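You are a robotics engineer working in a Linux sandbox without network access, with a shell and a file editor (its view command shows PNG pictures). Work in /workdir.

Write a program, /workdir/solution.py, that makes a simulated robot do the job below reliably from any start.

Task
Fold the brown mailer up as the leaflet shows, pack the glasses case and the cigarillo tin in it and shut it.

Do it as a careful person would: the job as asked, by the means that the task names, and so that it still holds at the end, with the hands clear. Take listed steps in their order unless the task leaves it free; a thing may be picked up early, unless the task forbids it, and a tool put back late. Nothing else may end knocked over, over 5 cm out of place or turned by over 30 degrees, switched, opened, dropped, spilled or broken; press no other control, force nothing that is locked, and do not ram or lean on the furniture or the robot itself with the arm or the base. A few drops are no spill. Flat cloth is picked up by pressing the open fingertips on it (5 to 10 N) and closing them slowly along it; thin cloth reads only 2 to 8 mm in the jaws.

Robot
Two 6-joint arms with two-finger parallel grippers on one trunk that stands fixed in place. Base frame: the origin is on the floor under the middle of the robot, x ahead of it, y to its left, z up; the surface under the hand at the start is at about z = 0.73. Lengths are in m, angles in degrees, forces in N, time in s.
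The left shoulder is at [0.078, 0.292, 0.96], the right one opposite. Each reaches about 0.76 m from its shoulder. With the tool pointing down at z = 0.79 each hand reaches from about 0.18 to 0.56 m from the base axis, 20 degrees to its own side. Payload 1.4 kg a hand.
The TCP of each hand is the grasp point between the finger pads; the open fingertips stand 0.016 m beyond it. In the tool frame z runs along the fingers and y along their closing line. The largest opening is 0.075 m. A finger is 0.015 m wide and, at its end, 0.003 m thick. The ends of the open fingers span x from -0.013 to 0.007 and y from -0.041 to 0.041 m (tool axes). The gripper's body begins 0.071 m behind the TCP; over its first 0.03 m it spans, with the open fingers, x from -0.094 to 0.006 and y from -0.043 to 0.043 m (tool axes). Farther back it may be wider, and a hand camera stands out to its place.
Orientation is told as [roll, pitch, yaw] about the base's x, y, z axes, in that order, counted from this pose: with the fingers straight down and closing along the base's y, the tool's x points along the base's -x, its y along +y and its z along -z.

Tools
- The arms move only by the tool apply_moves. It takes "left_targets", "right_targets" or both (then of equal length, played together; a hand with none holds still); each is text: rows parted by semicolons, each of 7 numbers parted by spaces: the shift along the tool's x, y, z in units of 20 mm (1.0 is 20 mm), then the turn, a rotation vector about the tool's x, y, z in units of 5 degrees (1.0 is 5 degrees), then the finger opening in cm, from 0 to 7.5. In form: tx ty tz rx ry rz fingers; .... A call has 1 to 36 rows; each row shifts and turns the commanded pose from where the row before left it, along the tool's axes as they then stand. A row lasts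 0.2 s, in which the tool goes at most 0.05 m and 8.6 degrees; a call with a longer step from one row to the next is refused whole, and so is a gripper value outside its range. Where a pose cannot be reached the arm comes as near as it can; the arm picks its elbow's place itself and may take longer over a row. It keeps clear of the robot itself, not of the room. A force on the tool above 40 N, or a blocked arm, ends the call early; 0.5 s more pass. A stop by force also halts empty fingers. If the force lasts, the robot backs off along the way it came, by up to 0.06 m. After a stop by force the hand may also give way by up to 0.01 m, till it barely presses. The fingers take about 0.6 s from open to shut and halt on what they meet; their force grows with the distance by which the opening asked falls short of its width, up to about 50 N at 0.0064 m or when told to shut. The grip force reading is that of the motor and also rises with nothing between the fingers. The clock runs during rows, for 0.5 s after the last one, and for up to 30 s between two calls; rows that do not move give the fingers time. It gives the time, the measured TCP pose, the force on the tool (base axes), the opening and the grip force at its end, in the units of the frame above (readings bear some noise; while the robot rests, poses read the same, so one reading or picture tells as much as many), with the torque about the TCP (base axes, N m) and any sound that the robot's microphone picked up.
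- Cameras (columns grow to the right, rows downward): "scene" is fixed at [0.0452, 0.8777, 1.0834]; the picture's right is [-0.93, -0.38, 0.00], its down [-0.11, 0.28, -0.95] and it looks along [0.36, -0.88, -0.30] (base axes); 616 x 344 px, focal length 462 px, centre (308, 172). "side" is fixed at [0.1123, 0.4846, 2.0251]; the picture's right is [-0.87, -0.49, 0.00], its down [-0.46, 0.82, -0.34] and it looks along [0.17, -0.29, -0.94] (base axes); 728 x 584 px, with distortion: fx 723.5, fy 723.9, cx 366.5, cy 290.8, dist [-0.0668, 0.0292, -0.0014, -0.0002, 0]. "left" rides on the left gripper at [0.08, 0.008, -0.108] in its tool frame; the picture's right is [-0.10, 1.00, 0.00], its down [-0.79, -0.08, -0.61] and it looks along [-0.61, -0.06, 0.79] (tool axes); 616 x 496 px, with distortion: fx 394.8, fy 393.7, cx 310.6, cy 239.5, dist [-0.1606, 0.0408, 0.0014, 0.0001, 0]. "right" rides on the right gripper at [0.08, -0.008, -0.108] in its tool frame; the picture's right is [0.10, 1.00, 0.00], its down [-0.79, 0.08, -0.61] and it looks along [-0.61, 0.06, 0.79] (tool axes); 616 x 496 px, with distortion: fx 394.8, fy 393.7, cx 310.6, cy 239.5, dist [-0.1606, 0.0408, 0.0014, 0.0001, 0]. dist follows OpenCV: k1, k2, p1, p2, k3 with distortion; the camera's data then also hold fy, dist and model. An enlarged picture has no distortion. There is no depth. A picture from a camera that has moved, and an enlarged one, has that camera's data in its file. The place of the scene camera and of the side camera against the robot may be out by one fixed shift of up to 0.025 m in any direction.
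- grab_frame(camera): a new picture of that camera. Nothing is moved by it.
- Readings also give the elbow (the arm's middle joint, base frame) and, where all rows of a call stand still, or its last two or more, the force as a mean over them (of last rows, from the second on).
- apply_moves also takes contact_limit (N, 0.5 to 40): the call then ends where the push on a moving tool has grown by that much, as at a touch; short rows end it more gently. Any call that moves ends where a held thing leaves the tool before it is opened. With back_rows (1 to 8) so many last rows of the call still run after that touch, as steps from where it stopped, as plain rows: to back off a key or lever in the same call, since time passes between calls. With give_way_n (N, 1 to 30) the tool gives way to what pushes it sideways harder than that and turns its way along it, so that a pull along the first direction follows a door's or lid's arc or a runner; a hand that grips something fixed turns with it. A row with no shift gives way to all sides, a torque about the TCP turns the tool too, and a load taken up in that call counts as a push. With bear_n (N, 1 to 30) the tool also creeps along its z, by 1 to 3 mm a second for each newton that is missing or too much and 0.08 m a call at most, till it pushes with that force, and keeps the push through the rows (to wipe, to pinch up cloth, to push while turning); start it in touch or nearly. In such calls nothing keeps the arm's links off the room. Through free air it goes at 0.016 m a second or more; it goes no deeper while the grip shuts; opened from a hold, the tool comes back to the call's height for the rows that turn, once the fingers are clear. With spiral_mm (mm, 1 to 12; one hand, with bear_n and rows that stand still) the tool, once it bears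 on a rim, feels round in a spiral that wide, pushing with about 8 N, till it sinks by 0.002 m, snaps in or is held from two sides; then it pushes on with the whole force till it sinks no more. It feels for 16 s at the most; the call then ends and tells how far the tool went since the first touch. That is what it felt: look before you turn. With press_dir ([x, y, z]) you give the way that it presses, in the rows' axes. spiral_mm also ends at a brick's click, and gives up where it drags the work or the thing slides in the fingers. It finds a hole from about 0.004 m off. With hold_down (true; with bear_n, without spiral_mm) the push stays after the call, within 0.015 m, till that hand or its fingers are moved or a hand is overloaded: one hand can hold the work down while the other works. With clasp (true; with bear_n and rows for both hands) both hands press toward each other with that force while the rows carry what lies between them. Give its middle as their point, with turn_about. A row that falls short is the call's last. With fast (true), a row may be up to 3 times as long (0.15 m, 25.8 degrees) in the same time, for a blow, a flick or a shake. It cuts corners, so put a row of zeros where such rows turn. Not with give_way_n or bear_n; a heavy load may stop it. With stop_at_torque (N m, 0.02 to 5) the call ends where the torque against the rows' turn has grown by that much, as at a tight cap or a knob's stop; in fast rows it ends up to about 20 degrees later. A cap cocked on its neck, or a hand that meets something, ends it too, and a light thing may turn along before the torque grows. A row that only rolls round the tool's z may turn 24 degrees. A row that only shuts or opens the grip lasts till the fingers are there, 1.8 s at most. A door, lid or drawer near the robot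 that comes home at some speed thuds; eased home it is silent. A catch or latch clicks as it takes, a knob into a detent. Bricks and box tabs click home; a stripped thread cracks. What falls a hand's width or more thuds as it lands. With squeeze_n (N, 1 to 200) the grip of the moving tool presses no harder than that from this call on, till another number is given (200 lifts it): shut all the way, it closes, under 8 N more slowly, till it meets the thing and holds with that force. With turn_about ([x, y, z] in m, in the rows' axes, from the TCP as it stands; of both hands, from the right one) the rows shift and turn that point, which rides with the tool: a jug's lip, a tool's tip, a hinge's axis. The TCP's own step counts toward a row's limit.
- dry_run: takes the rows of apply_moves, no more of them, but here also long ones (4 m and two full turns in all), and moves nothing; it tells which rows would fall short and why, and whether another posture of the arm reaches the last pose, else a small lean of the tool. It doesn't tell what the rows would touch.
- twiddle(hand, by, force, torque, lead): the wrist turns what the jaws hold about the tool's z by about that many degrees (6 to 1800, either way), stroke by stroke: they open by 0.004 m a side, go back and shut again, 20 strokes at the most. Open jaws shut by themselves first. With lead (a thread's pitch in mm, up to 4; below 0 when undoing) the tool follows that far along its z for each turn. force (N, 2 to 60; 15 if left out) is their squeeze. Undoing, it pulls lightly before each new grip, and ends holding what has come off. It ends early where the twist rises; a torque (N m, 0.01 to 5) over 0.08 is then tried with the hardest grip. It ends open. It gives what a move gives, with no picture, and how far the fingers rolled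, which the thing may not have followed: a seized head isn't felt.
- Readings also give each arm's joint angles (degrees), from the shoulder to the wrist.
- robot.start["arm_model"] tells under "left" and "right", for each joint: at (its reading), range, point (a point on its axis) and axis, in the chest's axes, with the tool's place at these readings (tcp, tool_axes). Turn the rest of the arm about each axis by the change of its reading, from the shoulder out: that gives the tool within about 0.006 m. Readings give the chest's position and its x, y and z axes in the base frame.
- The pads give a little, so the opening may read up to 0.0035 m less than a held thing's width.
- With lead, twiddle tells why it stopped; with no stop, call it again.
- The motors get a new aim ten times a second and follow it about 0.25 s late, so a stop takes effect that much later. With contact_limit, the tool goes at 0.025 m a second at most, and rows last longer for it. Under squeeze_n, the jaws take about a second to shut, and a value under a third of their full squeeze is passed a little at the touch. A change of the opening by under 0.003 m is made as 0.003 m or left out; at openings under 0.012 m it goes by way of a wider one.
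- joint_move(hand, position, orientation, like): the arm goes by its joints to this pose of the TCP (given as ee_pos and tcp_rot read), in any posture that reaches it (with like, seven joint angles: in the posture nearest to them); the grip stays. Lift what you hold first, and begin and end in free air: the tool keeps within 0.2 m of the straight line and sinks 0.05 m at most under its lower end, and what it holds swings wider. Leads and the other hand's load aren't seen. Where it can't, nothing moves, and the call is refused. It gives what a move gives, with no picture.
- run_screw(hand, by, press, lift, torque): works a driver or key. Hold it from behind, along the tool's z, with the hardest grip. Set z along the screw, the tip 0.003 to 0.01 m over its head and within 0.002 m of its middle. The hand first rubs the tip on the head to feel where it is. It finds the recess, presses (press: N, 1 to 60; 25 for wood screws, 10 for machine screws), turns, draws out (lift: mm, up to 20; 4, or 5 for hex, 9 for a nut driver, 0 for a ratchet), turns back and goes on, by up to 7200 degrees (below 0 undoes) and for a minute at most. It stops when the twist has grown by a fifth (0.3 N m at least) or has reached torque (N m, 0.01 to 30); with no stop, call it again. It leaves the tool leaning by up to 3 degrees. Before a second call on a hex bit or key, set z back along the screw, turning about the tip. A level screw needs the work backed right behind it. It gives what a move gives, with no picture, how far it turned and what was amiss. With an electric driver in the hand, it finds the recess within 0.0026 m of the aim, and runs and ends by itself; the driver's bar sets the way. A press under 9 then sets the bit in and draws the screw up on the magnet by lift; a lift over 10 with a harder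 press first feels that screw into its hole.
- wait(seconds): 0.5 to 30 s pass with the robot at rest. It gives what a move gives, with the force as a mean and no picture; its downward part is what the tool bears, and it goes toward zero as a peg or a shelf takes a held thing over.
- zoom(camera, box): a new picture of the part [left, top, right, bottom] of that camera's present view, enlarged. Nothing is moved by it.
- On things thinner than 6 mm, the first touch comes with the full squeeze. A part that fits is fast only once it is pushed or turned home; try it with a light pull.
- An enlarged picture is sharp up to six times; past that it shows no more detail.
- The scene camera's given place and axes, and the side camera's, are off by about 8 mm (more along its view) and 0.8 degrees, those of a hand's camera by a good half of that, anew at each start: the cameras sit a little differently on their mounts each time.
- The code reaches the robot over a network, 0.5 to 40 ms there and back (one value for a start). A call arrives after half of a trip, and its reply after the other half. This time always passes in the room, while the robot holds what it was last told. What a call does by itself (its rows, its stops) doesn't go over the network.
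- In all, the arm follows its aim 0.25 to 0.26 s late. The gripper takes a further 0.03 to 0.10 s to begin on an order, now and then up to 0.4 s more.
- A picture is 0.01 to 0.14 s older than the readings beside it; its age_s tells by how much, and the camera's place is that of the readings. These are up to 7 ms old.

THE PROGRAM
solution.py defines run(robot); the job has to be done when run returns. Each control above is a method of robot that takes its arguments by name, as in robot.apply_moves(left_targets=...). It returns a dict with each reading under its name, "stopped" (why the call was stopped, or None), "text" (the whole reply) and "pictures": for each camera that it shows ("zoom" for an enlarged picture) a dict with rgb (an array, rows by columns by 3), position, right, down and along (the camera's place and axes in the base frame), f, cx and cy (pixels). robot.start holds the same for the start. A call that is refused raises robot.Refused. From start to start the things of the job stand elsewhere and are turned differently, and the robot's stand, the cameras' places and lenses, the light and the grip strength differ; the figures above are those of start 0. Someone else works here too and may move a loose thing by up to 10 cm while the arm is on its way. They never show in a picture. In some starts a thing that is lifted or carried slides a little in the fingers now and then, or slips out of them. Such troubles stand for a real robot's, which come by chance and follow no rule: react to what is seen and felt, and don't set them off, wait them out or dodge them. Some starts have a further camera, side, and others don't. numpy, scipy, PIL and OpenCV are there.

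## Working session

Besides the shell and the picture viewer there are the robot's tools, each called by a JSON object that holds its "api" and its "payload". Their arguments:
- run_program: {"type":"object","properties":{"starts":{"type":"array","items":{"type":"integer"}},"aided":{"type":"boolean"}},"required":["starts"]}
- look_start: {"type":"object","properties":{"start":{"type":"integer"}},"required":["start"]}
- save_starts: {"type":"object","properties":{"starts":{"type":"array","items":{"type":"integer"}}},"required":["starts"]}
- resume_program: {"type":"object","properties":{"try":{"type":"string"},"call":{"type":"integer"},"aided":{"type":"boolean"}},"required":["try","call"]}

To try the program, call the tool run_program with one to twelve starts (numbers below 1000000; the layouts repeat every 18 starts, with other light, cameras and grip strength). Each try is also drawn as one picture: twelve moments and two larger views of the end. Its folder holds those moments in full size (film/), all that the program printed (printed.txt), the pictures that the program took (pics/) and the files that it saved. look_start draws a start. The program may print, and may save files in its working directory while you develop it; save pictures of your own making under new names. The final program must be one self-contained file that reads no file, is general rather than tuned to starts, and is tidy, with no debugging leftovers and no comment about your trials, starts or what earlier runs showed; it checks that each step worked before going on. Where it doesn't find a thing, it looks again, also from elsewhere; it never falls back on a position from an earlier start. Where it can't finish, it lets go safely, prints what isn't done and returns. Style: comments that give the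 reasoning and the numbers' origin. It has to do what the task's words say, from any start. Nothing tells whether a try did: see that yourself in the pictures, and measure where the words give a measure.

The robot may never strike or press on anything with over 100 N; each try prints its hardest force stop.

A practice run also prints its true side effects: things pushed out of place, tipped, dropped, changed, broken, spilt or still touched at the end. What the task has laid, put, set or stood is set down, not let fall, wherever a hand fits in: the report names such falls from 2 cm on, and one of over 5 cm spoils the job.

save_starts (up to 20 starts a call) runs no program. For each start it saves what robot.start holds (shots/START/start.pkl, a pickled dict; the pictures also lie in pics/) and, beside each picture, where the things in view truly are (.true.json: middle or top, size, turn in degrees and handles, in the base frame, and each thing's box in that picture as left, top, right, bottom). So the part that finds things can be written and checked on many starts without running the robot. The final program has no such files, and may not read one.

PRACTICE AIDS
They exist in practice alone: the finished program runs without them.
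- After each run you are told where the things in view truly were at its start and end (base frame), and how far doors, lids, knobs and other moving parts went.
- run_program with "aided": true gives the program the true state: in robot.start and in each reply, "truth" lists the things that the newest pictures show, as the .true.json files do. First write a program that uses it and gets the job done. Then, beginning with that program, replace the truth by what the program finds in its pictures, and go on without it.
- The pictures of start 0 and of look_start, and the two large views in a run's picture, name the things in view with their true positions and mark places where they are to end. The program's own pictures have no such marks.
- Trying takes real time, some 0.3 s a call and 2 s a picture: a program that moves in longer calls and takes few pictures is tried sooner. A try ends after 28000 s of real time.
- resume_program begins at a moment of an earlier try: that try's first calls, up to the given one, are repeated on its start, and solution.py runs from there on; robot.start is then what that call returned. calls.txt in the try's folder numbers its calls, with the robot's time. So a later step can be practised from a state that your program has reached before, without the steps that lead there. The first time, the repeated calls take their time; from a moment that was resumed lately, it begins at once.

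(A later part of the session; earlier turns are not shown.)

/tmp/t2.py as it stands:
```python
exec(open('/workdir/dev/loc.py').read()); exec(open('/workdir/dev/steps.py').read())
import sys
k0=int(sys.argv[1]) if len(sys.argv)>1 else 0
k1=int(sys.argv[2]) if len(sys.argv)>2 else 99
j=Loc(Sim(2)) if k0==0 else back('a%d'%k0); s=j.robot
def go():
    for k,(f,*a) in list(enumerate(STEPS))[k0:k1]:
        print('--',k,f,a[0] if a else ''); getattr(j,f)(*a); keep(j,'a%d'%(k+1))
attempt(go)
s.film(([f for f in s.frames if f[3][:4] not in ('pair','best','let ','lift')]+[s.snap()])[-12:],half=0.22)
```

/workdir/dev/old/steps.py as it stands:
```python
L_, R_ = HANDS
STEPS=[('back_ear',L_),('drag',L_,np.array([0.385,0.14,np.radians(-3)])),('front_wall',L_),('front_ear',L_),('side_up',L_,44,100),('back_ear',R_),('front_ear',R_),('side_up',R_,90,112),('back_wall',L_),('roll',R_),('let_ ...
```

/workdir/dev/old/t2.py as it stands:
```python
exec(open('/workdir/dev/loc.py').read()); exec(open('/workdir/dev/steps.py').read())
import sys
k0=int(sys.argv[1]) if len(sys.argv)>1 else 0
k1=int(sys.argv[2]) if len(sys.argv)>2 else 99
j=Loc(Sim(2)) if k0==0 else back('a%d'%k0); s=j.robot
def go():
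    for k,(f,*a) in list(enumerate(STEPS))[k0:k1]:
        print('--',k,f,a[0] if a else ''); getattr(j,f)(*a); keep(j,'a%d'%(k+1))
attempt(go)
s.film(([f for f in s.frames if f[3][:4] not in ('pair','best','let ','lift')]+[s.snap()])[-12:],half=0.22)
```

```bash
cd /workdir/dev && cat job.py
```

```text
# ---------------------------------------------------------------- looking, holding and sliding

LETTER = {'left': 'L', 'right': 'R'}
LID = ('lid', 'flap', 'wingL', 'wingR')
MOMENT = 1.26  # N mm with which a crease resists, per mm of its length, from the force readings while folding
Flap = namedtuple('Flap', 'names hinge e length width')  # a panel to lift: creases, a point on them, its direction when flat


def lean(yaw=0, pitch=0, roll=0):
    """Hand attitude in the box frame; pitch points the fingers toward the lid, roll toward the left."""
    return turn(U, roll) @ turn(V, -pitch) @ turn(UP, yaw) @ R0


def rise(e, deg):
    """The direction of a panel that lay along e and has risen by deg, and the way in which it folds on."""
    t = np.radians(deg)
    return e * np.cos(t) + UP * np.sin(t), UP * np.cos(t) - e * np.sin(t)


def few(ways, n=5):
    return [ways[i] for i in np.linspace(0, len(ways) - 1, n).round().astype(int)]


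def via(keys, n):
    """n rows evenly along a table of key values."""
    keys = np.array(keys, float)
    return np.column_stack([np.interp(np.linspace(0, len(keys) - 1, n), range(len(keys)), k) for k in keys.T])


class Bench(Rig):
    """What the steps share: finding things, and one hand holding the mailer while the other works."""

    def __init__(self, robot):
        super().__init__(robot)
        self.goods, self.packed, self.rolled = {}, [], []
        self.place = self.table = None

    def angle(self, *names):
        return sum(self.world.angles()[n] for n in names)

    def look(self, slid=1.5, sd=8, others=(), **folds):
        """Updates the estimate, given that the mailer may have slid by some mm and that these creases should stand so.

        others lists different ways in which they may have come to stand."""
        world, views = self.world, [self.view(h) for h in HANDS] + [self.close_up()]
        world.expect(sd, **folds)
        x, P, doubted, fits = world.x, world.P, world.doubted, []
        for mm in (slid, 20):
            world.x, world.P, world.doubted = x.copy(), P.copy(), doubted
            world.drift(mm)
            world.update(views, others)
            fits.append((world.match(views) - 0.03 * len(fits), world.x, world.P))
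            if fits[0][0] > 0.8:
                break
        share, world.x, world.P = max(fits, key=lambda f: f[0])
        if share < 0.55:
            world.x, world.P, world.doubted = x, P, doubted
            raise Lost('the mailer is not where it was')
        return views

    def survey(self):
        """Finds the mailer and the goods from above, trying other vantage points if one of them does not show."""
        views, doubted = [], self.world.doubted
        for spots in ([(0.33, 0.33, -0.12, 1.04, 20), (0.26, 0.33, -0.12, 0.97, 0)],
                      [(0.40, 0.45, -0.30, 1.02, 25), (0.30, 0.18, -0.35, 1.0, 10)]):
            for x, left, right, z, pitch in spots:
                self.move({h: [Way(np.array([x, y, z]), lean(0, pitch), 0)] for h, y in zip(HANDS, (left, right))}, 0.04, 8, rest=2)
                views += [self.view(h) for h in HANDS]
            views.append(self.view('scene'))
            self.world.doubted = doubted
            self.world.locate(views)
            seen = {n: find_goods(self.world, views, n, TABLE + BOARD) for n in GOODS if n not in self.packed}
            self.goods.update({n: pose for n, pose in seen.items() if pose is not None})
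            if self.world.match(views) > 0.55 and all(pose is not None for pose in seen.values()):
                break
        if self.world.match(views) < 0.55:
            raise Lost('the mailer is not to be seen')
        return views

    def calibrate(self):
        """Looks at the flat blank from three attitudes of each hand, which tells the joints' errors apart; maps the table."""
        views = self.survey()
        self.move({'left': [Way(np.array([0.27, 0.5, 0.98]), lean(30), 7.5)], 'right': [Way(np.array([0.3, -0.35, 0.98]), R0, 7.5)]}, 0.04, 8)
        for h, s in SIDE.items():
            arm, home, errors = self.arm[h], self.arm[h].aim, []
            for u, v, z, yaw, tilt in ((60, 100, 150, 0, 0), (30, 120, 100, -55, 20), (60, 60, 100, 50, 10)):
                p = self.to_base([u, s * v, z])
                out = (p - arm.kin.pt[0]) * [1, 1, 0]
                tilt += max(0, np.linalg.norm(out) - 0.42) * 200  # farther out, the hand has to lean to reach
                R = turn(np.cross(out, UP), tilt) @ lean(np.degrees(np.arctan2(out[1], out[0])) + s * yaw)
                self.move({h: [Way(p, R, 7.5)]}, 0.04, 8, rest=2)
                views.append(self.view(h))
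                self.world.update(views[-1:])
                errors.append(views[-1].mount_error(arm.opening))
                if self.world.match(views[-1:]) < 0.5:
                    raise Lost('the mailer is not where it was')
            errors = [e for e in errors if e is not None]
            if errors:
                self.world.observe(self.world.at[h + ' cam'][:3], np.median(errors, 0), 0.0005)
            self.move({h: [home]}, 0.04, 8)
        self.table = self.world.free_table(views)
        self.board = dict(self.goods)

    def working_place(self):
        """Where the flat blank should lie: near the middle of where both arms have room for every step, and clear of other things."""
        flat = [(Rs[EDGE_PANEL] @ EDGE_AT[..., None])[..., 0] + ts[EDGE_PANEL] for Rs, ts in [fold({})]][0]
        flat = flat[flat[:, 0] > -0.065]  # the front wall may overhang the table
        margin = np.where(np.abs(flat[:, 1]) > 0.2, 0.022, 0.012)  # a finger must fit beside each side panel

        def crowding(pose):
            room = sample(self.table, cell(flat @ rotmat(UP * pose[2]).T + [*pose[:2], 0])[None])[0]
            return np.maximum(margin - room, 0).max() + (room == 0).mean()

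        now = self.world.pose
        poses = np.array(list(product(np.arange(0.335, 0.421, 0.005), np.arange(0.09, 0.251, 0.01), np.radians([-8, -5, -2, 1]))))
        cost = np.linalg.norm((poses - [0.38, 0.165, -0.035]) * [1, 0.6, 0.15], axis=1) + 12 * np.array([crowding(p) for p in poses])
        k = np.argsort(cost)[:60]
        on_way = [max(crowding(now + (p - now) * t) for t in (0.4, 0.6, 0.8)) for p in poses[k]]
        return poses[k[np.argmin(cost[k] + 2 * np.array(on_way))]]

    def in_place(self, slackness=1):
        return self.place is None or (np.abs(self.world.pose - self.place) < np.array([0.007, 0.012, 0.055]) * slackness).all()

    def holding(self, h):
        return self.arm[h].aim.force.any()

    def on_front_wall(self, w):
        return self.packed and self.to_box(w.p)[0] < -50

    def lift_off(self, h, by=0.04):
        aim = self.arm[h].aim
        if self.on_front_wall(aim):
            self.let_go(h, 3, 0.05)
        else:
            self.move({h: [slack(aim), slack(aim, by)]})

    def let_go(self, h, grip=4, by=0.08):
        """Opens the jaws, draws the hand back along its fingers, and raises them over the walls."""
        w = slack(self.arm[h].aim)
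        self.move({h: [w, w._replace(grip=grip)]}, rest=1)
        out = Way(w.p - w.R[:, 2] * by, w.R, grip)
        self.move({h: [out, slack(out, max(0, TABLE + 0.1 - (out.p + out.R @ TIP)[2]))]})

    def park(self, h):
        if self.holding(h):
            self.lift_off(h)
        self.travel(h, Way(np.array([0.3, 0.42 if h == 'left' else -0.25, 0.97]), R0, 7.5))

    def holds(self, h, spots, press):
        """Ways to hold the mailer: shut fingers pressing on its floor or on a side wall's ridge, or a grip on its front wall."""
        s = SIDE[h]
        if abs(spots[0][1]) > 90:
            return [self.way((u, v, 71), lean(0, pitch, -s * roll), 0, -press * UP) for u, v in spots for pitch in (0, 15) for roll in (50, 58)]
        if self.packed:
            return [self.way((u, v, 46), lean(yaw, 0, -s * roll), 0, -6 * UP) for u, v in spots for roll in (25, 40, 10) for yaw in (90, -90)]
        leans = [(0, 10, 20), (0, 25, 35), (-30, 20, 30), (-60, 10, 20), (-60, 20, 35), (0, 10, 45), (-30, 35, 20),
                 (-30, 30, 45), (-90, 0, 45), (30, 25, 30), (0, 45, 15), (0, 25, 20), (-30, 20, 15), (0, 25, 5)]
        return [self.way((u, v, 3), lean(s * yaw, pitch, -s * roll), 0, -press * UP) for u, v in spots for yaw, pitch, roll in leans]

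    def carried(self, w, start, end):
        """The way point moved along with the mailer from one pose to another."""
        D = rotmat(UP * (end[2] - start[2]))
        return Way([*end[:2], 0] + D @ (w.p - [*start[:2], 0]), D @ w.R, w.grip, np.r_[D @ w.force[:3], D @ w.force[3:]])

    def hold(self, h, w):
        planned = self.world.pose
        if self.holding(h):
            self.lift_off(h)
        if self.room(h, [slack(w, 0.03), w]) < 0.005:
            self.park(OTHER[h])
        self.travel(h, slack(w, 0.045)._replace(grip=3) if self.on_front_wall(w) else slack(w, 0.03))
        self.look()
        w = self.carried(w, planned, self.world.pose)
        if self.on_front_wall(w):
            self.move({h: [slack(w)._replace(grip=3)]}, 0.015)
            self.move({h: [slack(w)]}, rest=2, squeeze_n=50)
        elif self.packed:  # the ridge is only 7 mm wide
            self.move({h: [slack(w, 0.005)]}, 0.015)
            self.settle(h, 0.001)
        self.move({h: [slack(w), w]}, 0.01)

    def pair(self, h, options, plan, spots, off=(), enough=0.015, press=16, **folds):
        """Picks an option for hand h and a hold near one of the spots for the other hand, so that both have room, and takes the hold.

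        folds tells how far the work will swing its panels, which the holding hand must keep clear of. A press of 16 N
        keeps the blank from turning, and leaves room under the robot's stop at 40 N for the joints' friction."""
        g = OTHER[h]
        if self.holding(h):
            self.lift_off(h)
        now = self.arm[g].aim
        if self.holding(g) and np.linalg.norm(self.to_box(now.p + now.R @ TIP)[:2] - spots, axis=1).min() < 15:
            for option in options[:9]:
                if self.room(h, plan(option), off=off) > 0.006:
                    return option
        stages = [{}] + [{n: deg * k for n, deg in folds.items()} for k in np.linspace(0.12, 1, 8) if folds]
        holds = []
        for w in self.holds(g, spots, press):
            body = self.sweep(g, [w])
            if body.spare > 0:
                upper = body.true[(body.true[:, 2] > TABLE + 0.03) & (np.linalg.norm(body.true[:, :3] - w.p, axis=1) > 0.025)]
                if all(self.world.off_card(upper, NAMES[2 if self.packed else 1:], **f) > 0.002 for f in stages):
                    holds.append((w, body))
        best = (-0.006, None, None)
        for option in options:
            mine = self.sweep(h, plan(option), off)
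            for w, body in holds if mine.spare > best[0] else ():
                best = max(best, (min(mine.spare, body.spare + 0.005, gap(mine, body), enough), option, w), key=lambda b: b[0])
            if best[0] >= enough:
                break
        if best[1] is None:
            raise Halt('there is no room for both arms')
        self.hold(g, best[2])
        return best[1]

    def work(self, h, ways, step, rest=0):
        """Hand h pushes along these way points while the holding hand leans against each push; the table takes the rest."""
        ways, hold = fill(self.arm[h].aim, ways, step, 7), self.arm[OTHER[h]].aim
        pushes = [w.force[:3] * [1, 1, 0] for w in ways]
        forces = [-0.8 * f + hold.force[:3] * UP if self.packed else -0.55 * f - UP * max(16, 1.9 * np.linalg.norm(f)) for f in pushes]
        braced = [hold._replace(force=np.r_[f, np.cross(hold.R @ TIP, f)]) for f in forces]
        self.move({h: ways, OTHER[h]: braced}, 0.05, 8, rest=rest)

    def on_ear(self, h, wall, pitch, grip=0, force=(0, 0, 0)):
        """Astride the standing back ear, with the back wall risen by so many degrees."""
        r, t = rise(U, wall)
        return self.way([59, SIDE[h] * 95, 1.5] + r * 33 + t * 26, lean(0, pitch), grip, force)

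    def slide(self, ways):
        """Moves the hands, one of which grips the mailer, so that it comes to its place."""
        now = self.world.pose
        self.move({h: [self.carried(w, now, p) for p in np.linspace(now, self.place, 5)] for h, w in ways.items()}, 0.012, 3)
        for h in ways:
            self.settle(h)
        self.world.x[self.world.at['box']] = self.place

    def drag(self):
        """Slides the mailer to its place: by the left back ear while that is free, else by the front wall."""
        h, now = 'left', self.world.pose
        self.park('right')
        if self.holding(h):
            self.lift_off(h)

        def handle(o, grip=0):
            if self.rolled:
                return self.way((-59, 30, 46), lean(o[1], 0, -o[0]), grip, -UP)
            return self.on_ear(h, self.angle('back'), o[0], grip, -UP)

        o = self.best(h, list(product((0, 12, 24, -12, 36), (90, -90))),
                      lambda o: [self.carried(handle(o), now, p) for p in np.linspace(now, self.place, 5)])
        self.travel(h, slack(handle(o, 4), 0.045))
        self.look()
        self.move({h: [slack(handle(o, 4))]}, 0.015)
        self.move({h: [slack(handle(o))]}, rest=2, squeeze_n=50)
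        self.gripped(h, 0.003)
        self.slide({h: handle(o)})
        self.let_go(h, by=0.05)
        self.look(8)

    def gripped(self, h, width, more=0.005):
        """The pads give by up to 3.5 mm, but empty jaws read under 1 mm."""
        if not max(width - 0.006, 0.0008) < self.arm[h].opening < width + more:
            raise Halt('the %s hand has missed its grip' % h)
```

```bash
cd /workdir/dev && sed -n 262,298p steps.py && cat dbg.py all.sh lg.sh
```

```text
        for _ in range(3):
            self.move({h: [heel(86, 1.6), heel(90, 0)]}, rest=5, squeeze_n=35)
            if not 0.004 < self.arm[h].opening < 0.0105:  # two walls and an ear are 9 mm
                continue
            for down in (3, 11):
                self.move({h: [heel(73, 0, down)]}, 0.005, rest=2, squeeze_n=5)  # the light pinch keeps the tabs over the slots
            if 'click' in self.heard:
                break
        self.let_go(h)
        if 'click' not in self.heard:
            self.world.expect(3, **{'fear' + n: 88, 'bear' + n: 88})
            self.look(5, 8, WALL_STATES[h][1:], **WALL_STATES[h][0])
            raise Halt('the tabs did not click')
        self.world.lock(*[k + n for k in ('outer', 'top', 'inner', 'fear', 'bear')])
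        self.look(5)
        self.rolled.append(h)

    def first_side(self):
        if self.angle('back') < 80 or not self.holding('left'):
            self.back_wall('left')
        self.roll('right')
        self.let_go('left')
        self.world.expect(2, back=89)
        self.look(3, bearL=self.angle('bearL'))

    def pack(self, name):
        """Lays the thing lengthwise in the middle of the box, on what is in it already."""
        h, size = 'right', GOODS[name][0]
        width, level = size[1] * 100, TABLE + 2 * HALF + sum(GOODS[n][0][2] for n in self.packed)

        def jaws(pose, floor, end, slant, grip):
            """Across its width, slanting toward one end so that the box's walls are missed; the tips 3 mm above what it lies on."""
            R = rotmat(UP * (pose[2] + np.pi * end)) @ lean(0, slant)
            return Way([*pose[:2], floor + 0.003] + unit(R[:, 0] * [1, 1, 0]) * 0.002 - R @ (TIP + [0.005, 0, 0]), R, grip)

        def pick(o):
            return jaws(self.goods[name], floor, *o, 7.5)


import pickle, sys, time, traceback
np.set_printoptions(precision=1, suppress=True, linewidth=200)
SHORT = {'front wall': 'front', 'back wall': 'back', 'lid': 'lid'}
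for _s, _n in LETTER.items():
    SHORT.update({_s + ' front ear': 'fear' + _n, _s + ' back ear': 'bear' + _n, _s + ' outer wall': 'outer' + _n, _s + ' wall top': 'top' + _n, _s + ' inner wall': 'inner' + _n, _s + ' lid wing': 'wing' + _n})
def truth(r):
    return {t['name'].replace('brown mailer', '').strip() or 'box': t for t in r.get('truth') or []}
def tangles(T):
    return {SHORT.get(n, 'flap' if 'flap' in n else n): t['now'] for n, t in T.items() if 'now' in t}
class Counted:
    npic = 0
    def __init__(self, robot, n=0): self._r, self.n, self.start, self.Refused, self.last, self.pics, self.T = robot, n, robot.start, robot.Refused, robot.start, {}, truth(robot.start)
    def __getattr__(self, k):
        def f(**kw):
            r = getattr(self._r, k)(**kw); self.n += 1
            if 'time_s' in r: self.last = r
            self.npic += len(r.get('pictures') or ())
            self.T = {**self.T, **truth(r)}
            if r.get('stopped'): log('   STOP', r['stopped'][:150])
            if 'click' in r.get('text', '') or 'thud' in r.get('text', ''): log('   SOUND', re.findall(r'click|thud', r['text']))
            return r
        return f
def log(*a, show=False):
    s = ' '.join(map(str, a)); open('log.txt', 'a').write(s + '\n')
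    if show: print(s)
FIX = True
SPLIT = {}
class Job(Job):
    def __init__(self, robot):
        super().__init__(Counted(robot)); self.shown = {}; self.k = 0
    def changes(self):
        T = self.robot.T; new = {n: a for n, a in tangles(T).items() if abs(a - self.shown.get(n, 0)) > 0.9}; self.shown.update(new); b = T.get('box')
        s = ' '.join('%s=%.0f' % x for x in new.items())
        for n in ['box'] + list(GOODS):
            if n in T:
                t = '%s %.0f %.0f%s %.0f t%.0f' % (n[-4:], *np.array(T[n]['centre'][:2]) * 1000, '' if n == 'box' else ' %.0f' % (T[n]['centre'][2] * 1000), T[n].get('yaw', 0) + 90, T[n].get('tilt', 0))
                if self.shown.get('_' + n) != t: s += ' ' + t; self.shown['_' + n] = t
        return s
    def where(self):
        f = sys._getframe(2)
        while f.f_code.co_name in ('work', 'push_over') and f.f_back: f = f.f_back
        return '%5.1f #%d %s:%d' % (self.robot.last['time_s'], self.robot.n, f.f_code.co_name, f.f_lineno)
    def move(self, ways, *a, **k):
        f = sys._getframe(1)
        while f.f_code.co_name in ('work', 'push_over'): f = f.f_back
        n, c = max(map(len, ways.values())), SPLIT.get(f.f_code.co_name)
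        if c and n > 8:
            for i in range(0, n, c): self.move({h: w[i:i + c] or w[-1:] for h, w in ways.items()}, *a, **{**k, 'rest': k.get('rest', 0) * (i + c >= n)})
            return
        try: super().move(ways, *a, **k)
        finally:
            out = []
            for h in ways:
                arm = self.arm[h]; p, R = arm.true(); Rb = self.world.frame()[0]
                out.append('%s %s e%s g%.0f F%s' % (h[0], self.to_box(p + R @ TIP).round().astype(int), ((p + R @ TIP - arm.aim.p - arm.aim.R @ TIP) @ Rb * 1000).round().astype(int), arm.opening * 1000, (np.array(self.robot.last[h + '_ft_force']) @ Rb).round().astype(int)))
            log(self.where(), '|', self.changes(), '|', re.sub(r'\[ +', '[', re.sub(' +', ' ', ' '.join(out))))
    def masked(self, view):
        view.n = self.robot.npic
        return super().masked(view)
    def errors(self):
        T = self.robot.T; W = self.world
        if 'box' not in T: return None, {}
        box = np.r_[T['box']['centre'][:2], np.radians(T['box']['yaw'] + 90)]; A = W.angles()
        return box, {n: A[n] - a for n, a in tangles(T).items() if n in A}
    def record(self, kind, pre, views, args, where):
        W = self.world; box, E = self.errors()
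        slim = [{k: cv2.imencode('.png', a)[1] if k == 'hidden' else a for k, a in vars(v).items() if k not in ('rgb', 'warm', 'light')} for v in views]
        pickle.dump(dict(kind=kind, where=where, pre=pre, post=(W.x.copy(), W.P.copy()), views=slim, args=args, box=box, folds=tangles(self.robot.T)), open('looks.pkl', 'ab'))
        if box is None: return log(where, kind, 'm%.2f' % W.match(views), W.pose * [1000, 1000, 57.3], ' '.join('%s=%.0f' % x for x in W.angles().items() if abs(x[1]) > 2))
        d = (W.pose - box) * [1000, 1000, 57.3]; bad = {}
        for n in 'LR':
            if 'top' + n in E and 'inner' + n in E: E['top' + n] += E.pop('inner' + n)
        E = {n: e for n, e in E.items() if W.loose[HINGES.index(n)]}; bad = [n for n, e in E.items() if abs(e) > 9]
        log(where, kind.upper(), 'm%.2f' % W.match(views), 'box', d, ' '.join('%s%+.0f' % x for x in E.items() if abs(x[1]) > 2.5), 'FIXED' * bool(FIX and bad))
        if FIX:
            for n in bad:
                for m in [n] + ['inner' + n[-1]] * (n[:3] == 'top'): W.reset(W.hinge(m), np.radians(tangles(self.robot.T)[m]), 0.03)
    def close_up(self):
        v = super().close_up(); self.seen.append(v); return v
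    seen = []
    def view(self, name):
        v = super().view(name); self.seen.append(v); return v
    def look(self, slid=1.5, sd=8, others=(), **folds):
        W = self.world; pre = W.x.copy(), W.P.copy(), list(W.doubted); self.seen = []; t = time.process_time()
        try: return super().look(slid, sd, others, **folds)
        finally: self.record('look', pre, self.seen, (slid, sd, folds, others), self.where() + ' %.1fs' % (time.process_time() - t)); self.seen = []
    def calibrate(self):
        W = self.world; pre = W.x.copy(), W.P.copy(), list(W.doubted); self.seen = []
        pickle.dump({h: vars(k) for h, k in W.kin.items()}, open('kin.pkl', 'wb'))
        try: super().calibrate()
        finally: self.record('calib', pre, self.seen, (), self.where()); self.seen = []
        log('arms', *[np.degrees(W.x[W.at[h]][:6]) for h in HANDS], *[W.x[W.at[h + ' cam'][:3]] * 1000 for h in HANDS], {n: p * [1000, 1000, 57.3] for n, p in self.goods.items()})
    def hold(self, h, w):
        log('   hold', h, self.to_box(w.p + w.R @ TIP).round(), Rotation.from_matrix(self.world.frame()[0].T @ w.R @ R0.T).as_euler('xyz', degrees=True).round()); super().hold(h, w)
    def pair(self, *a, **k):
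        o = super().pair(*a, **k); log('   option', o); return o
    def best(self, *a, **k):
        o = super().best(*a, **k); log('   best', o); return o
    def recover(self, trouble, *a):
        log('%5.1f #%d TROUBLE' % (self.robot.last['time_s'], self.robot.n), str(trouble)[:90], show=True); super().recover(trouble, *a)
    def attempt(self, what, *a):
        log('--', self.k, what, '#%d' % self.robot.n)
        try: super().attempt(what, *a)
        except Halt: raise
        except Exception:
            log(traceback.format_exc()); print('ERROR'); raise Halt('error')
        self.k += 1; r, self.robot, self.seen = self.robot, None, []
        pickle.dump(dict(n=r.n, T=r.T, world={k: v for k, v in vars(self.world).items() if k != 'kin'}, kin={h: vars(k) for h, k in self.world.kin.items()}, scene=vars(self.scene),
                         arm={h: {k: tuple(v) if k in ('aim', 'cmd') else v for k, v in vars(a).items() if k not in ('world', 'kin')} for h, a in self.arm.items()},
                         extra={k: v for k, v in vars(self).items() if k not in ('robot', 'world', 'arm', 'scene')}), open('s%d.pkl' % self.k, 'wb'))
        self.robot = r
def load(robot, path):
    d = pickle.load(open(path, 'rb'))
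    def make(cls, v): o = object.__new__(cls); vars(o).update(v); return o
    j = make(Job, d['extra']); j.robot = Counted(robot, d['n']); j.robot.T = d['T']; j.scene = make(View, d['scene'])
    j.world = make(World, d['world']); j.world.kin = {h: make(Kin, d['kin'][h]) for h in HANDS}; j.arm = {}; vars(j.world).setdefault('loose', np.ones(16, bool))
    for h in HANDS:
        a = j.arm[h] = make(Arm, d['arm'][h]); a.aim, a.cmd, a.world, a.kin = Way(*a.aim), Way(*a.cmd), j.world, j.world.kin[h]
    pickle.dump(d['kin'], open('kin.pkl', 'wb'))
    return j
RESUME, LAST = None, 99
def run(robot):
    job = load(robot, RESUME) if RESUME else Job(robot)
    todo = job.steps()[job.k:LAST]
    try:
        while todo:
            job.attempt(*todo[0]); todo.pop(0)
    except Halt as why:
        log('Not done: %s (%s).' % (todo[0][0], why), show=True)
    try:
        job.hands_off()
        for h in HANDS: job.park(h)
    except (Halt, robot.Refused) as why:
        log('The hands could not be parked (%s).' % why, show=True)
    log('END %.0f s' % job.robot.last['time_s'], show=True)
#!/bin/bash
# all.sh [extra python line] : debug build ; all.sh final : final build
cd /workdir/dev
if [ "$1" = final ]; then ./mk.sh base.py body.py vis.py est.py arm.py job.py steps.py; else echo "$1" > /tmp/extra.py; ./mk.sh base.py body.py vis.py est.py arm.py job.py steps.py dbg.py /tmp/extra.py; fi
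#!/bin/bash
# lg.sh RUNDIR [from-step] [to-step]
f=$(ls -d /workdir/runs/$1 | head -1)/log.txt
grep -v " travel:\| lift_off:\| hold:[0-9]* |\| let_go:" $f | sed -n "/^-- ${2:-[0-9]*} /,/^-- ${3:-99} /p" | sed 's/ t0//g; s/ case [-0-9 ]*//; s/ tin [-0-9 ]*//' | cut -c1-${W:-170}
```

```bash
cd /workdir/dev && cat arm.py
```

```text
# ---------------------------------------------------------------- moving and looking

FREE = np.zeros(6)
Way = namedtuple('Way', 'p R grip force', defaults=[FREE])  # true pose, opening (cm), and the force and torque to give there
Sweep = namedtuple('Sweep', 'spare true ordered')  # room to spare (m); the arm's balls where it is and where it is told to be


class Lost(Halt):
    """The mailer is not where it was."""


def gap(a, b):
    """Room between the arms. The robot refuses commands that come too close, so the commanded poses count too."""
    if a.true is None or b.true is None:
        return 1.0
    return min(apart(a.true, b.true) - 0.008, apart(a.ordered, b.ordered) - 0.012)


def slack(w, up=0.0):
    return w._replace(p=w.p + UP * up, force=FREE)


def between(a, b, t):
    return Way(a.p + (b.p - a.p) * t, a.R @ rotmat(rotvec(a.R.T @ b.R) * t), b.grip, a.force + (b.force - a.force) * t)


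def row_count(a, b, step, deg):
    angle = np.degrees(np.linalg.norm(rotvec(a.R.T @ b.R)))
    return int(np.ceil(max(np.linalg.norm(b.p - a.p) / step, angle / deg, np.linalg.norm(b.force - a.force) / 3, 0.5)))


def fill(first, ways, step, deg):
    """Way points at most step metres, deg degrees and 3 N apart."""
    out = []
    for a, b in zip([first] + ways, ways):
        n = row_count(a, b, step, deg)
        out += [between(a, b, (i + 1) / n) for i in range(n)]
    return out


class Arm:
    """Keeps apart where the hand should truly be (aim), what the robot was told (cmd), and what it reads."""

    def __init__(self, name, start, world):
        self.name, self.world, self.kin = name, world, world.kin[name]
        self.sync(start)

    def sync(self, reply):
        """At the start and after a stop, the command is the pose that is read."""
        h = self.name
        grip = float(np.clip(reply[h + '_opening'] * 100, 0, 7.5))
        self.cmd, self.play = Way(np.array(reply[h + '_ee_pos']), from_rpy(reply[h + '_tcp_rot']), grip), np.zeros(6)
        self.read(reply)
        self.q_aim = self.q_true()
        self.aim = Way(*self.true(), grip)

    def read(self, reply):
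        h = self.name
        self.p_read, self.R_read = np.array(reply[h + '_ee_pos']), from_rpy(reply[h + '_tcp_rot'])
        q = np.radians(np.delete(reply[h + '_joint angles'], 2))
        self.q = self.kin.ik(self.p_read, self.R_read, q, 3)[0]  # the pose has more digits than the angles
        self.lag = self.q - self.kin.ik(self.cmd.p, self.cmd.R, self.q, 8)[0]
        self.opening = reply[h + '_opening']

    def q_true(self):
        return self.q + bend(self.kin, self.q, self.lag) + self.world.offset(self.name, self.q)

    def fk(self, q):
        p, R = self.kin.fk(q)[:2]
        return p + self.world.shift(self.name), R

    def ik(self, way, q=None):
        return self.kin.ik(way.p - self.world.shift(self.name), way.R, self.kin.guess(way.p) if q is None else q)

    def true(self):
        return self.fk(self.q_true())

    def balls(self, q, grip):
        return balls(self.kin, q, grip) + [*self.world.shift(self.name), 0]

    def body(self):
        return Sweep(1, *[self.balls(q, self.aim.grip) for q in (self.q_aim, self.order(self.q_aim, self.aim.force))])

    def order(self, q, force, play=0):
        """The joint angles to command so that the arm truly stands at q and gives this force."""
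        lead = play + self.kin.jac(q)[2].T @ force / STIFF
        return q - self.world.offset(self.name, q - self.world.offset(self.name, q)) + lead + bend(self.kin, q, lead)

    def target(self):
        q = self.order(self.q_aim, self.aim.force, self.play)
        return Way(*self.kin.fk(np.clip(q, self.kin.lim[:, 0] + 0.01, self.kin.lim[:, 1] - 0.01))[:2], self.aim.grip)

    def command(self, way):
        """Takes this way point as the aim and gives the pose to command. Each joint is led by its friction band."""
        q, err = self.ik(way, self.q_aim)
        if err > 0.004:
            raise Halt('the %s arm cannot reach %s' % (self.name, np.round(way.p, 3)))
        band = dead_band(self.kin, q)
        self.play = np.clip(self.play + 4 * (q - self.q_aim), -band, band)
        self.aim, self.q_aim = way, q
        return self.target()

    def row(self, way):
        a, self.cmd = self.cmd, way
        return ' '.join('%.5f' % x for x in [*(a.R.T @ (way.p - a.p) / 0.02), *(np.degrees(rotvec(a.R.T @ way.R)) / 5), way.grip])


class Rig:
    """Both arms and the cameras: moves, room checks, detours and pictures."""

    def __init__(self, robot):
        self.robot, self.heard = robot, ''
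        start = robot.start
        self.world = World({h: Kin(start['arm_model'][h], np.array(start['chest position'])) for h in HANDS})
        self.arm = {h: Arm(h, start, self.world) for h in HANDS}
        self.scene = View('scene', start['pictures']['scene'])

    def to_base(self, at):
        Rb, c = self.world.frame()
        return c + Rb @ at / 1000

    def to_box(self, p):
        Rb, c = self.world.frame()
        return (p - c) @ Rb * 1000

    def nudged(self, w, by):
        """The way point shifted by so many mm along the box's axes, with no force."""
        return w._replace(p=w.p + self.world.frame()[0] @ by / 1000, force=FREE)

    def way(self, at, R, grip, force=(0, 0, 0), pad=0, tip=None):
        """The way point that puts the fingertips' lowest corner at a place of the box frame, pushing there with this force.

        pad = 1 or -1 names one finger's pad instead of the middle; tip names any other point of the tool."""
        Rb = self.world.frame()[0]
        if tip is None:
            tip = TIP + [np.clip(-0.04 * R[2, 0], -0.005, 0.004), pad * grip / 200, 0]
        return Way(self.to_base(at) - Rb @ R @ tip, Rb @ R, grip, np.r_[Rb @ force, Rb @ np.cross(R @ tip, force)])

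    def send(self, cmds, carrying=False, **options):
        todo = [{h: c[min(i, len(c) - 1)] for h, c in cmds.items()} for i in range(max(map(len, cmds.values())))]
        while todo:
            rows, at = [], {h: self.arm[h].cmd for h in HANDS}
            for then in todo:
                n = max(row_count(at[h], then[h], 0.049, 8.5) for h in then)
                rows += [{h: between(at[h], then[h], (k + 1) / n) for h in then} for k in range(n)]
                at = then
            idle = {h: self.arm[h].cmd for h in HANDS if h not in rows[0]}
            targets = {h + '_targets': ';'.join(self.arm[h].row(r[h]) for r in rows[:36]) for h in rows[0]}
            reply = self.robot.apply_moves(**targets, **options)
            self.heard += reply['text']
            for arm in self.arm.values():
                arm.read(reply)
            todo = rows[36:]
            why = reply['stopped'] or ''.join(line for line in reply['text'].split('\n') if 'out of reach' in line)
            if 'left the tool' in why and not carrying:
                # Card that slides between the jaws passes for a lost load; the stop has reset both commands.
                for arm in self.arm.values():
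                    arm.cmd = Way(arm.p_read, arm.R_read, arm.cmd.grip)
                todo = [{**idle, **r} for r in rows[int(re.search(r'row (\d+)', why).group(1)) - 1:]]
            elif why:
                for arm in self.arm.values():
                    arm.sync(reply)
                raise Halt(why)

    def move(self, ways, step=0.025, deg=7, rest=0, **options):
        """Takes each hand along its way points, step metres or deg degrees a row, and stays for rest rows."""
        cmds = {}
        for h, path in ways.items():
            arm = self.arm[h]
            path = [arm.aim] + fill(arm.aim, path, step, deg)
            if len(ways) == 1 and row_count(*path[-2:], 0.013, 5) > 1:  # stopped abruptly, the arm would overshoot
                path[-1:-1] = [between(*path[-2:], t) for t in (0.6, 0.9)]
            out = [arm.command(w) for w in path[1:]]
            cmds[h] = out + out[-1:] * rest
        self.send(cmds, **options)

    def settle(self, h, tolerance=0.0015, **options):
        """Nudges the joints that friction has left short of their aim, and leaves the others' commands as they are."""
        arm = self.arm[h]
        for _ in range(4):
            p, R = arm.true()
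            if np.linalg.norm(p - arm.aim.p) < tolerance and np.linalg.norm(rotvec(R.T @ arm.aim.R)) < 0.03:
                return
            short, band = arm.q_aim - arm.q_true(), dead_band(arm.kin, arm.q_aim)
            matters = (np.linalg.norm(arm.kin.jac(arm.q_aim)[2][:3] * short, axis=0) > tolerance * 0.4) | (np.abs(short) > 0.015)
            push = np.sign(short) * np.maximum(-arm.lag * np.sign(short), 0.8 * band)
            arm.play = np.where(matters, np.clip(push, -2 * band, 2 * band), -arm.lag - short / (1 + GIVE))
            self.send({h: [arm.target()]}, **options)

    def sweep(self, h, ways, off=(), load=None):
        """Where the arm would be along these way points, and its least room to its joints' ends, the beam and the table.

        off names panels that the arm must keep off; load gives the balls, in the tool frame, of what it carries."""
        arm = self.arm[h]
        kin, q, spare, bodies = arm.kin, None, 1.0, []
        for w in ways:
            q, err = arm.ik(w, q)
            if err > 0.001:
                return Sweep(-1 - err, None, None)
            both = q, arm.order(q, w.force)
            bodies.append([arm.balls(x, w.grip) for x in both])
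            for x, b in zip(both, bodies[-1]):
                # Near its stretched end the elbow is too stiff to push gently. A degree of room counts as 2 mm.
                ends = np.degrees([x - kin.lim[:, 0], kin.lim[:, 1] - x]) - [[0, 0, 20, 2, 2, 1], [0, 0, 6, 2, 2, 1]]
                spare = min(spare, ends.min() * 0.002, off_box(b[:, :3], b[:, 3], *BEAM) - 0.008)
            b = bodies[-1][0]
            spare = min(spare, (b[2 * len(FINGER):, 2] - b[2 * len(FINGER):, 3]).min() - TABLE + 0.005)
            if load is not None:
                b = np.vstack([b, np.column_stack([w.p + load[:, :3] @ w.R.T, load[:, 3]])])
            if off:  # a hand at work may use up the 8 mm by which the balls bulge; one that travels strays by 12 mm
                spare = min(spare, self.world.off_card(b, off) + (-0.012 if off is NAMES else 0.008))
        return Sweep(spare, *[np.vstack(b) for b in zip(*bodies)])

    def room(self, h, ways, **checks):
        s = self.sweep(h, ways, **checks)
        return min(s.spare, gap(s, self.arm[OTHER[h]].body()))

    def best(self, h, options, plan, least=-0.006, **checks):
        """The first option whose plan leaves 15 mm to spare, else the roomiest."""
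        found = []
        for option in options:
            found.append(self.room(h, plan(option), **checks))
            if found[-1] > 0.015:
                break
        if max(found) < least:
            raise Halt('the %s arm has no room to work' % h)
        return options[np.argmax(found)]

    def swing(self, h, a, b):
        """Way points between a and b. A wide turn goes joint by joint: the shorter way round may cross the wrist's stop."""
        arm = self.arm[h]
        if np.linalg.norm(rotvec(a.R.T @ b.R)) < 1.5:
            return []
        qa, qb = arm.ik(a)[0], arm.ik(b)[0]
        return [Way(*arm.fk(qa + (qb - qa) * t), b.grip) for t in (0.25, 0.5, 0.75)]

    def travel(self, h, to, load=None):
        """Through free air, by the shortest detour that keeps off the card and the other arm."""
        start = slack(self.arm[h].aim)
        back, aside, grip = -self.world.frame()[0][:, 0], V * SIDE[h], min(start.grip, to.grip)

        def spare(a, b):
            return self.room(h, [a] + fill(a, self.swing(h, a, b) + [b], 0.02, 12), off=NAMES, load=load)

        def exits(w):
            """Places near w (cm up, back, aside, rearward), the room missing on the way there, and the room to keep from there on."""
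            shifts = [(0, 0, 0, 0), (5, 0, 0, 0), (10, 0, 0, 0), (0, 0, 0, 6), (0, 0, 0, 12), (5, 5, 0, 0), (10, 6, 0, 0),
                      (0, 0, 10, 0), (4, 0, 10, 0), (10, 0, 10, 0), (16, 0, 6, 0), (8, 0, 20, 0)]
            ends = [Way(w.p + np.array(k) / 100 @ [UP, back, aside, -w.R[:, 2]], w.R, grip if any(k) else w.grip) for k in shifts]
            need = min(0.012, spare(w, w) - 0.001)
            return [(e, spare(w, e) - need, min(0.012, spare(e, e) - 0.001)) for e in ends]

        def length(pair):
            return np.linalg.norm(np.diff([start.p, pair[0][0].p, pair[1][0].p, to.p], axis=0), axis=1).sum()

        best, route = -0.02, None
        for (a, lack_a, need_a), (b, lack_b, need_b) in sorted(product(exits(start), exits(to)), key=length):
            if min(lack_a, lack_b) > best:
                score = min(lack_a, lack_b, spare(a, b) - max(0.003, min(need_a, need_b)))
                if score > best:
                    best, route = score, [start, a, a] + self.swing(h, a, b) + [b, b, to]  # pauses, or the arm would cut the corners
                if score >= 0:
                    break
        if route is None:
            raise Halt('there is no free way for the %s arm' % h)
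        route = route[:-2] if np.allclose(route[-2].p, to.p) else route
        # Under a low squeeze limit the jaws close at only 1 cm a second, so an empty hand gets the full one back.
        self.move({h: route}, 0.04, 8, **({'squeeze_n': 50} if load is None else {'carrying': True}))

    def view(self, name):
        return self.masked(View(name, self.robot.grab_frame(camera=name)['pictures'][name]))

    def close_up(self):
        """The scene camera's view, enlarged on the mailer."""
        Rs, ts = self.world.panels()
        corners = np.vstack([p.outline @ R[:, :2].T + t for R, t, p in zip(Rs, ts, PANELS.values())])
        px, size = self.scene.pix((corners - self.scene.p) @ self.scene.R), self.scene.size
        half = size * min(0.5, ((np.ptp(px, axis=0) / 2 + 30) / size).max())
        middle = np.clip((px.min(0) + px.max(0)) / 2, half, size - half)
        box = np.r_[middle - half, middle + half].astype(int).tolist()
        return self.masked(View('scene', self.robot.zoom(camera='scene', box=box)['pictures']['zoom']))

    def masked(self, view):
        """Ties a hand's view to its arm, and leaves out what the robot itself hides."""
        if view.name in HANDS:
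            arm = self.arm[view.name]
            view.R, view.p = arm.R_read.T @ view.R, arm.R_read.T @ (view.p - arm.p_read)
            view.q, view.bend = arm.q, bend(arm.kin, arm.q, arm.lag)
            g = arm.opening / 2
            finger = np.array([(0.006, g, 0.016), (0.006, g + 0.003, 0.016), (0.006, g + 0.024, -0.06), (0.006, g, -0.06),
                               (-0.094, g, -0.06), (-0.094, g + 0.024, -0.06)])
            palm = np.array(list(product((0.006, -0.094), (-0.065, 0.065), (-0.069, -0.09))))
            for shape in (finger, finger * [1, -1, 1], palm):
                view.hide_shape((shape - view.p - self.world.x[self.world.at[view.name + ' cam'][:3]]) @ view.R)
        Rc, eye, _ = self.world.camera(view, self.world.x)
        for h, arm in self.arm.items():
            if h != view.name:
                b = arm.balls(arm.q_true(), arm.opening * 100)
                view.hide_balls((b[:, :3] - eye) @ Rc, b[:, 3])
        return view
```

```bash
cd /workdir/dev && cat t2.py && (TAG=b timeout 550 python3 t2.py 5 6 v 2>&1 | grep -v "travel:" | cut -c1-190 | tail -40)
```

```text
exec(open('/workdir/dev/loc.py').read())
import os
k0=int(sys.argv[1]); k1=int(sys.argv[2]); tag=os.environ.get('TAG','a')
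j=Loc(Sim(int(os.environ.get('START',2)),seed=int(os.environ.get('SEED',0)),err=float(os.environ.get('ERR',0))),float(os.environ.get('ERR',0))) if k0==0 else back('%s%d'%(tag,k0)); s=j.robot
j.loud=len(sys.argv)>3; j.foot=float(os.environ.get('FOOT',0))
def go():
    for k,st in list(enumerate(j.steps()))[k0:k1]:
        t=time.time(); j.attempt(*st); j.note('%d %s (%.0fs)'%(k,st[0],time.time()-t)); keep(j,'%s%d'%(tag,k+1))
attempt(go)
s.film((s.frames+[s.snap()])[-12:],half=0.22)
125.4 raise_edge:34 |  | box 396 172 -3.5 t0 | base/Rfm0:18.1
126.1 raise_edge:37 |  | box 396 172 -3.5 t0 | base/Rfm0:18.0
127.9 raise_edge:39 |  | box 396 172 -3.5 t0 | base/Rfm0:18.1 Lfp0/table:7.1
129.0 raise_edge:42 |  | box 396 172 -3.5 t0 | Lfp0/table:7.0 base/Rfm0:18.3 innerL/Lfp0:8.5
132.5 raise_edge:43 | topL=39 innerL=28 | box 396 172 -3.5 t0 | Lfp0/table:3.9 base/Rfm0:18.3 innerL/Lfp0:6.2
134.6 raise_edge:44 | topL=15 innerL=9 | box 396 171 -3.5 t0 | base/Rfm0:24.6 innerL/Lfp0:3.0
135.5 side_up:174 |  | box 396 171 -3.4 t0 | base/Rfm0:18.6
136.4 side_up:174 |  | box 396 171 -3.4 t0 | base/Rfm0:18.2
145.0 side_up:174 |  | box 397 171 -3.3 t0 | base/Rfm0:27.3 innerL/Lfp0:2.8
148.1 side_up:175 |  | box 397 171 -3.3 t0 | base/Rfm0:18.1
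151.7 side_up:174 |  | box 397 171 -3.3 t0 | base/Rfm0:18.1
160.3 side_up:174 | topL=17 | box 397 172 -3.2 t0 | base/Rfm0:28.0 innerL/Lfp0:3.5
163.4 side_up:175 |  | box 397 172 -3.2 t0 | base/Rfm0:18.0
167.0 side_up:174 |  | box 397 172 -3.2 t0 | base/Rfm0:18.0
175.6 side_up:174 |  | box 397 172 -3.1 t0 | base/Rfm0:27.9 innerL/Lfp0:3.1
178.7 side_up:175 |  | box 397 172 -3.1 t0 | base/Rfm0:17.9
182.3 side_up:174 |  | box 397 172 -3.1 t0 | base/Rfm0:17.9
190.9 side_up:174 |  | box 397 171 -3.0 t0 | base/Rfm0:27.7 innerL/Lfp0:2.7
194.0 side_up:175 |  | box 397 171 -3.0 t0 | base/Rfm0:20.2
HALT it does not stay
```

```bash
cd /workdir/dev && cat loc.py && grep -n "def film\|def snap" -A14 sim.py | head -60
```

```text
import sys, time, copy, pickle, traceback
sys.path.insert(0, '/workdir/dev')
from sim import Sim
for f in 'base body vis est arm job steps'.split(): exec(compile(open('/workdir/dev/%s.py' % f).read(), f, 'exec'))
np.set_printoptions(precision=1, suppress=True, linewidth=220)
GIVE = np.zeros(6); FLEX = 0
def find_goods(world, views, name, floor):
    p, yaw, tilt = views[0].pose(name.split()[-1]); return np.array([p[0], p[1], np.radians(yaw)])
class Loc(Job):
    loud = False
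    def __init__(self, sim, err=0):
        Job.__init__(self, sim); self.err = err
        for h in HANDS:
            self.world.x[self.world.at[h]] = 0; self.arm[h].sync(sim.start)
            sim.off[h] = err * np.radians([0.12, 0.12, 0.15, 0.25, 0.25, 0.6]) * sim.rng.normal(size=6)
        self.look()
    def view(self, h): return self.robot
    def inside(self, name, views): return np.abs(self.to_box(self.robot.pose(name.split()[-1])[0])).max() < 45
    def survey(self):
        self.look(); self.goods = {n: find_goods(0, [self.robot], n, 0) for n in GOODS}
    def calibrate(self):
        self.survey(); self.board = dict(self.goods); self.table = np.ones(CELLS.shape[:2], np.float32)
        if getattr(self, 'foot', None): self.table = np.maximum(self.foot - CELLS[..., 0], 0).astype(np.float32)
        for h in HANDS: self.park(h)
    def look(self, *a, **k):
        s, W = self.robot, self.world
        p, yaw, tilt = s.pose(); n = s.rng.normal
        W.x[W.at['box']] = [p[0] + n() * self.err * 0.0006, p[1] + n() * self.err * 0.0006, np.radians(yaw + n() * self.err * 0.4)]
        W.x[W.at['fold']] = np.radians([a + (abs(a) > 3) * n() * self.err * 2 for a in s.angles().values()])
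    def move(self, *a, **k):
        f = sys._getframe(1)
        while f.f_code.co_name in ('work', 'push_over') and f.f_back: f = f.f_back
        try: Job.move(self, *a, **k)
        finally:
            if f.f_code.co_name not in ('travel', 'lift_off', 'hold'): self.note('%s:%d' % (f.f_code.co_name, f.f_lineno), self.loud)
    def note(self, tag, show=True):
        s = self.robot; p, yaw, tilt = s.pose(); s.frames.append(s.snap(tag[:30]))
        for k in [k for k in s.touch if k[0] == 'board' and k[1] in ('case', 'tin')]: del s.touch[k]
        t = s.touched()
        if show: print('%5.1f %s | %s | box %.0f %.0f %.1f t%.0f | %s' % (s.d.time, tag, self.changes(), p[0] * 1000, p[1] * 1000, yaw, tilt, t if self.loud else ''))
    def recover(self, trouble, *a):
        print('   TROUBLE', trouble); Job.recover(self, trouble, *a)
def _ch(self):
    old = getattr(self, 'shown', {}); new = {n: a for n, a in self.robot.angles().items() if abs(a - old.get(n, 0)) > 1.5}; self.shown = {**old, **new}
    return ' '.join('%s=%.0f' % x for x in new.items())
Loc.changes = _ch
def keep(j, name): pickle.dump(j, open('/tmp/%s.pkl' % name, 'wb'))
def back(name):
    j = pickle.load(open('/tmp/%s.pkl' % name, 'rb')); j.robot.frames = []; vars(j.world).setdefault('loose', np.ones(16, bool)); return j
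def attempt(f):
    try: f()
    except Halt as e: print('HALT', e)
def why(j, h, ways, other=None):
    kin = j.arm[h].kin; q = kin.guess(ways[0].p)
    for w in ways:
        q, err = kin.ik(w.p, w.R, q); b = balls(kin, q, w.grip)
        print('  ', h, j.to_box(w.p), 'err %.3f' % err, np.degrees(q).round(), 'beam %.3f' % off_box(b[:, :3], b[:, 3], *BEAM), 'card %.3f' % j.world.off_card(b), '' if other is None else 'other %.3f' % apart(b, other))
import mujoco
def contacts(j, pat):
    s = j.robot; f = np.zeros(6); out = []
    for i, c in enumerate(s.d.contact):
        n = s.gname[c.geom1] + '/' + s.gname[c.geom2]
        if pat in n:
            mujoco.mj_contactForce(s.m, s.d, i, f)
            if f[0] > 0.02: out.append('%s at %s n%s N%.1f T%.1f' % (n, j.to_box(c.pos), (c.frame[:3] @ j.world.frame()[0] * 10).round(), f[0], np.hypot(f[1], f[2])))
    return '; '.join(out)
def trace(j, fn, t0=0, t1=1e9):
    s = j.robot
    def adv(T, aim=None):
        Sim.advance(s, T, aim)
        if t0 <= s.d.time <= t1: print('   %.1f' % s.d.time, fn())
    s.advance = adv
def fvec(j, pat):
    s = j.robot; f = np.zeros(6); out = []
    for i, c in enumerate(s.d.contact):
        n = s.gname[c.geom1] + '/' + s.gname[c.geom2]
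        if pat in n:
            mujoco.mj_contactForce(s.m, s.d, i, f)
            if f[0] > 0.02: out.append('%s %s F%s' % (n, j.to_box(c.pos).round(), -(f[:3] @ c.frame.reshape(3, 3)) @ j.world.frame()[0]))
    return '; '.join(out)
def force(j, **A):
    s = j.robot
    for n, a in A.items():
        i = HINGES.index(n); s.d.qpos[s.hq[i]] = s.m.qpos_spring[s.hq[i]] = np.radians(a); s.peak[i] = max(s.peak[i], a / 0.56 + 10 * (a > 5))
    s.advance(0.5); j.look()
132:    def snap(self, tag=''): return (self.d.time, self.d.xpos.copy(), self.d.xmat.copy(), tag)
133-    def angles(self): return dict(zip(HINGES, np.degrees(self.d.qpos[self.hq])))
134-    def pose(self, name='base'):
135-        b = self.d.body(name); R = b.xmat.reshape(3, 3)
136-        return b.xpos.copy(), np.degrees(np.arctan2(R[1, 0], R[0, 0])), np.degrees(np.arccos(min(1, R[2, 2])))
137-    def touched(self):
138-        s = ' '.join('%s/%s:%.1f' % (*k, v) for k, v in self.touch.items()).replace('left_', 'L').replace('right_', 'R'); self.touch = {}
139-        return s
140-    def reply(self, text='', stopped=None):
141-        r = dict(time_s=self.d.time, text=text + ' '.join(self.sound), stopped=stopped, pictures={}); self.sound = []
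142-        for i, h in enumerate(HANDS):
143-            K = self.kin[h]; q = self.d.qpos[self.jq[h]] + K.at - self.off[h]; p, R, J = K.jac(q)
144-            w = -np.linalg.solve(J.T, self.d.actuator_force[7 * i:7 * i + 6])
145-            r.update({h + '_ee_pos': p, h + '_tcp_rot': to_rpy(R), h + '_ft_force': w[:3], h + '_opening': max(0, self.d.qpos[self.fq[h]].sum()), h + '_grasp_force': max(0, -self.d.actuator_force[7 * i + 6] / 2),
146-                      h + '_joint angles': np.degrees(np.insert(q, 2, 0))})
--
189:    def film(self, frames, views=((-1, 0.7, 0.7),), at=(0, 0, 0.06), half=0.2, cols=6, size=260, path='/workdir/pics/a.png'):
190-        b = self.m.body('base').id; rows = []
191-        for a in range(0, len(frames), cols):
192-            for e in views:
193-                r = []
194-                for fr in frames[a:a + cols]:
195-                    R = frames[0][2][b].reshape(3, 3); R = rotmat(UP * np.arctan2(R[1, 0], R[0, 0])); c = np.r_[frames[0][1][b][:2], 0.73] + R @ at
196-                    r.append(self.draw(fr, c + R @ e, c, half, size))
197-                rows.append(np.hstack(r + [r[0] * 0] * (cols - len(r))))
198-        cv2.imwrite(path, np.vstack(rows))
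```

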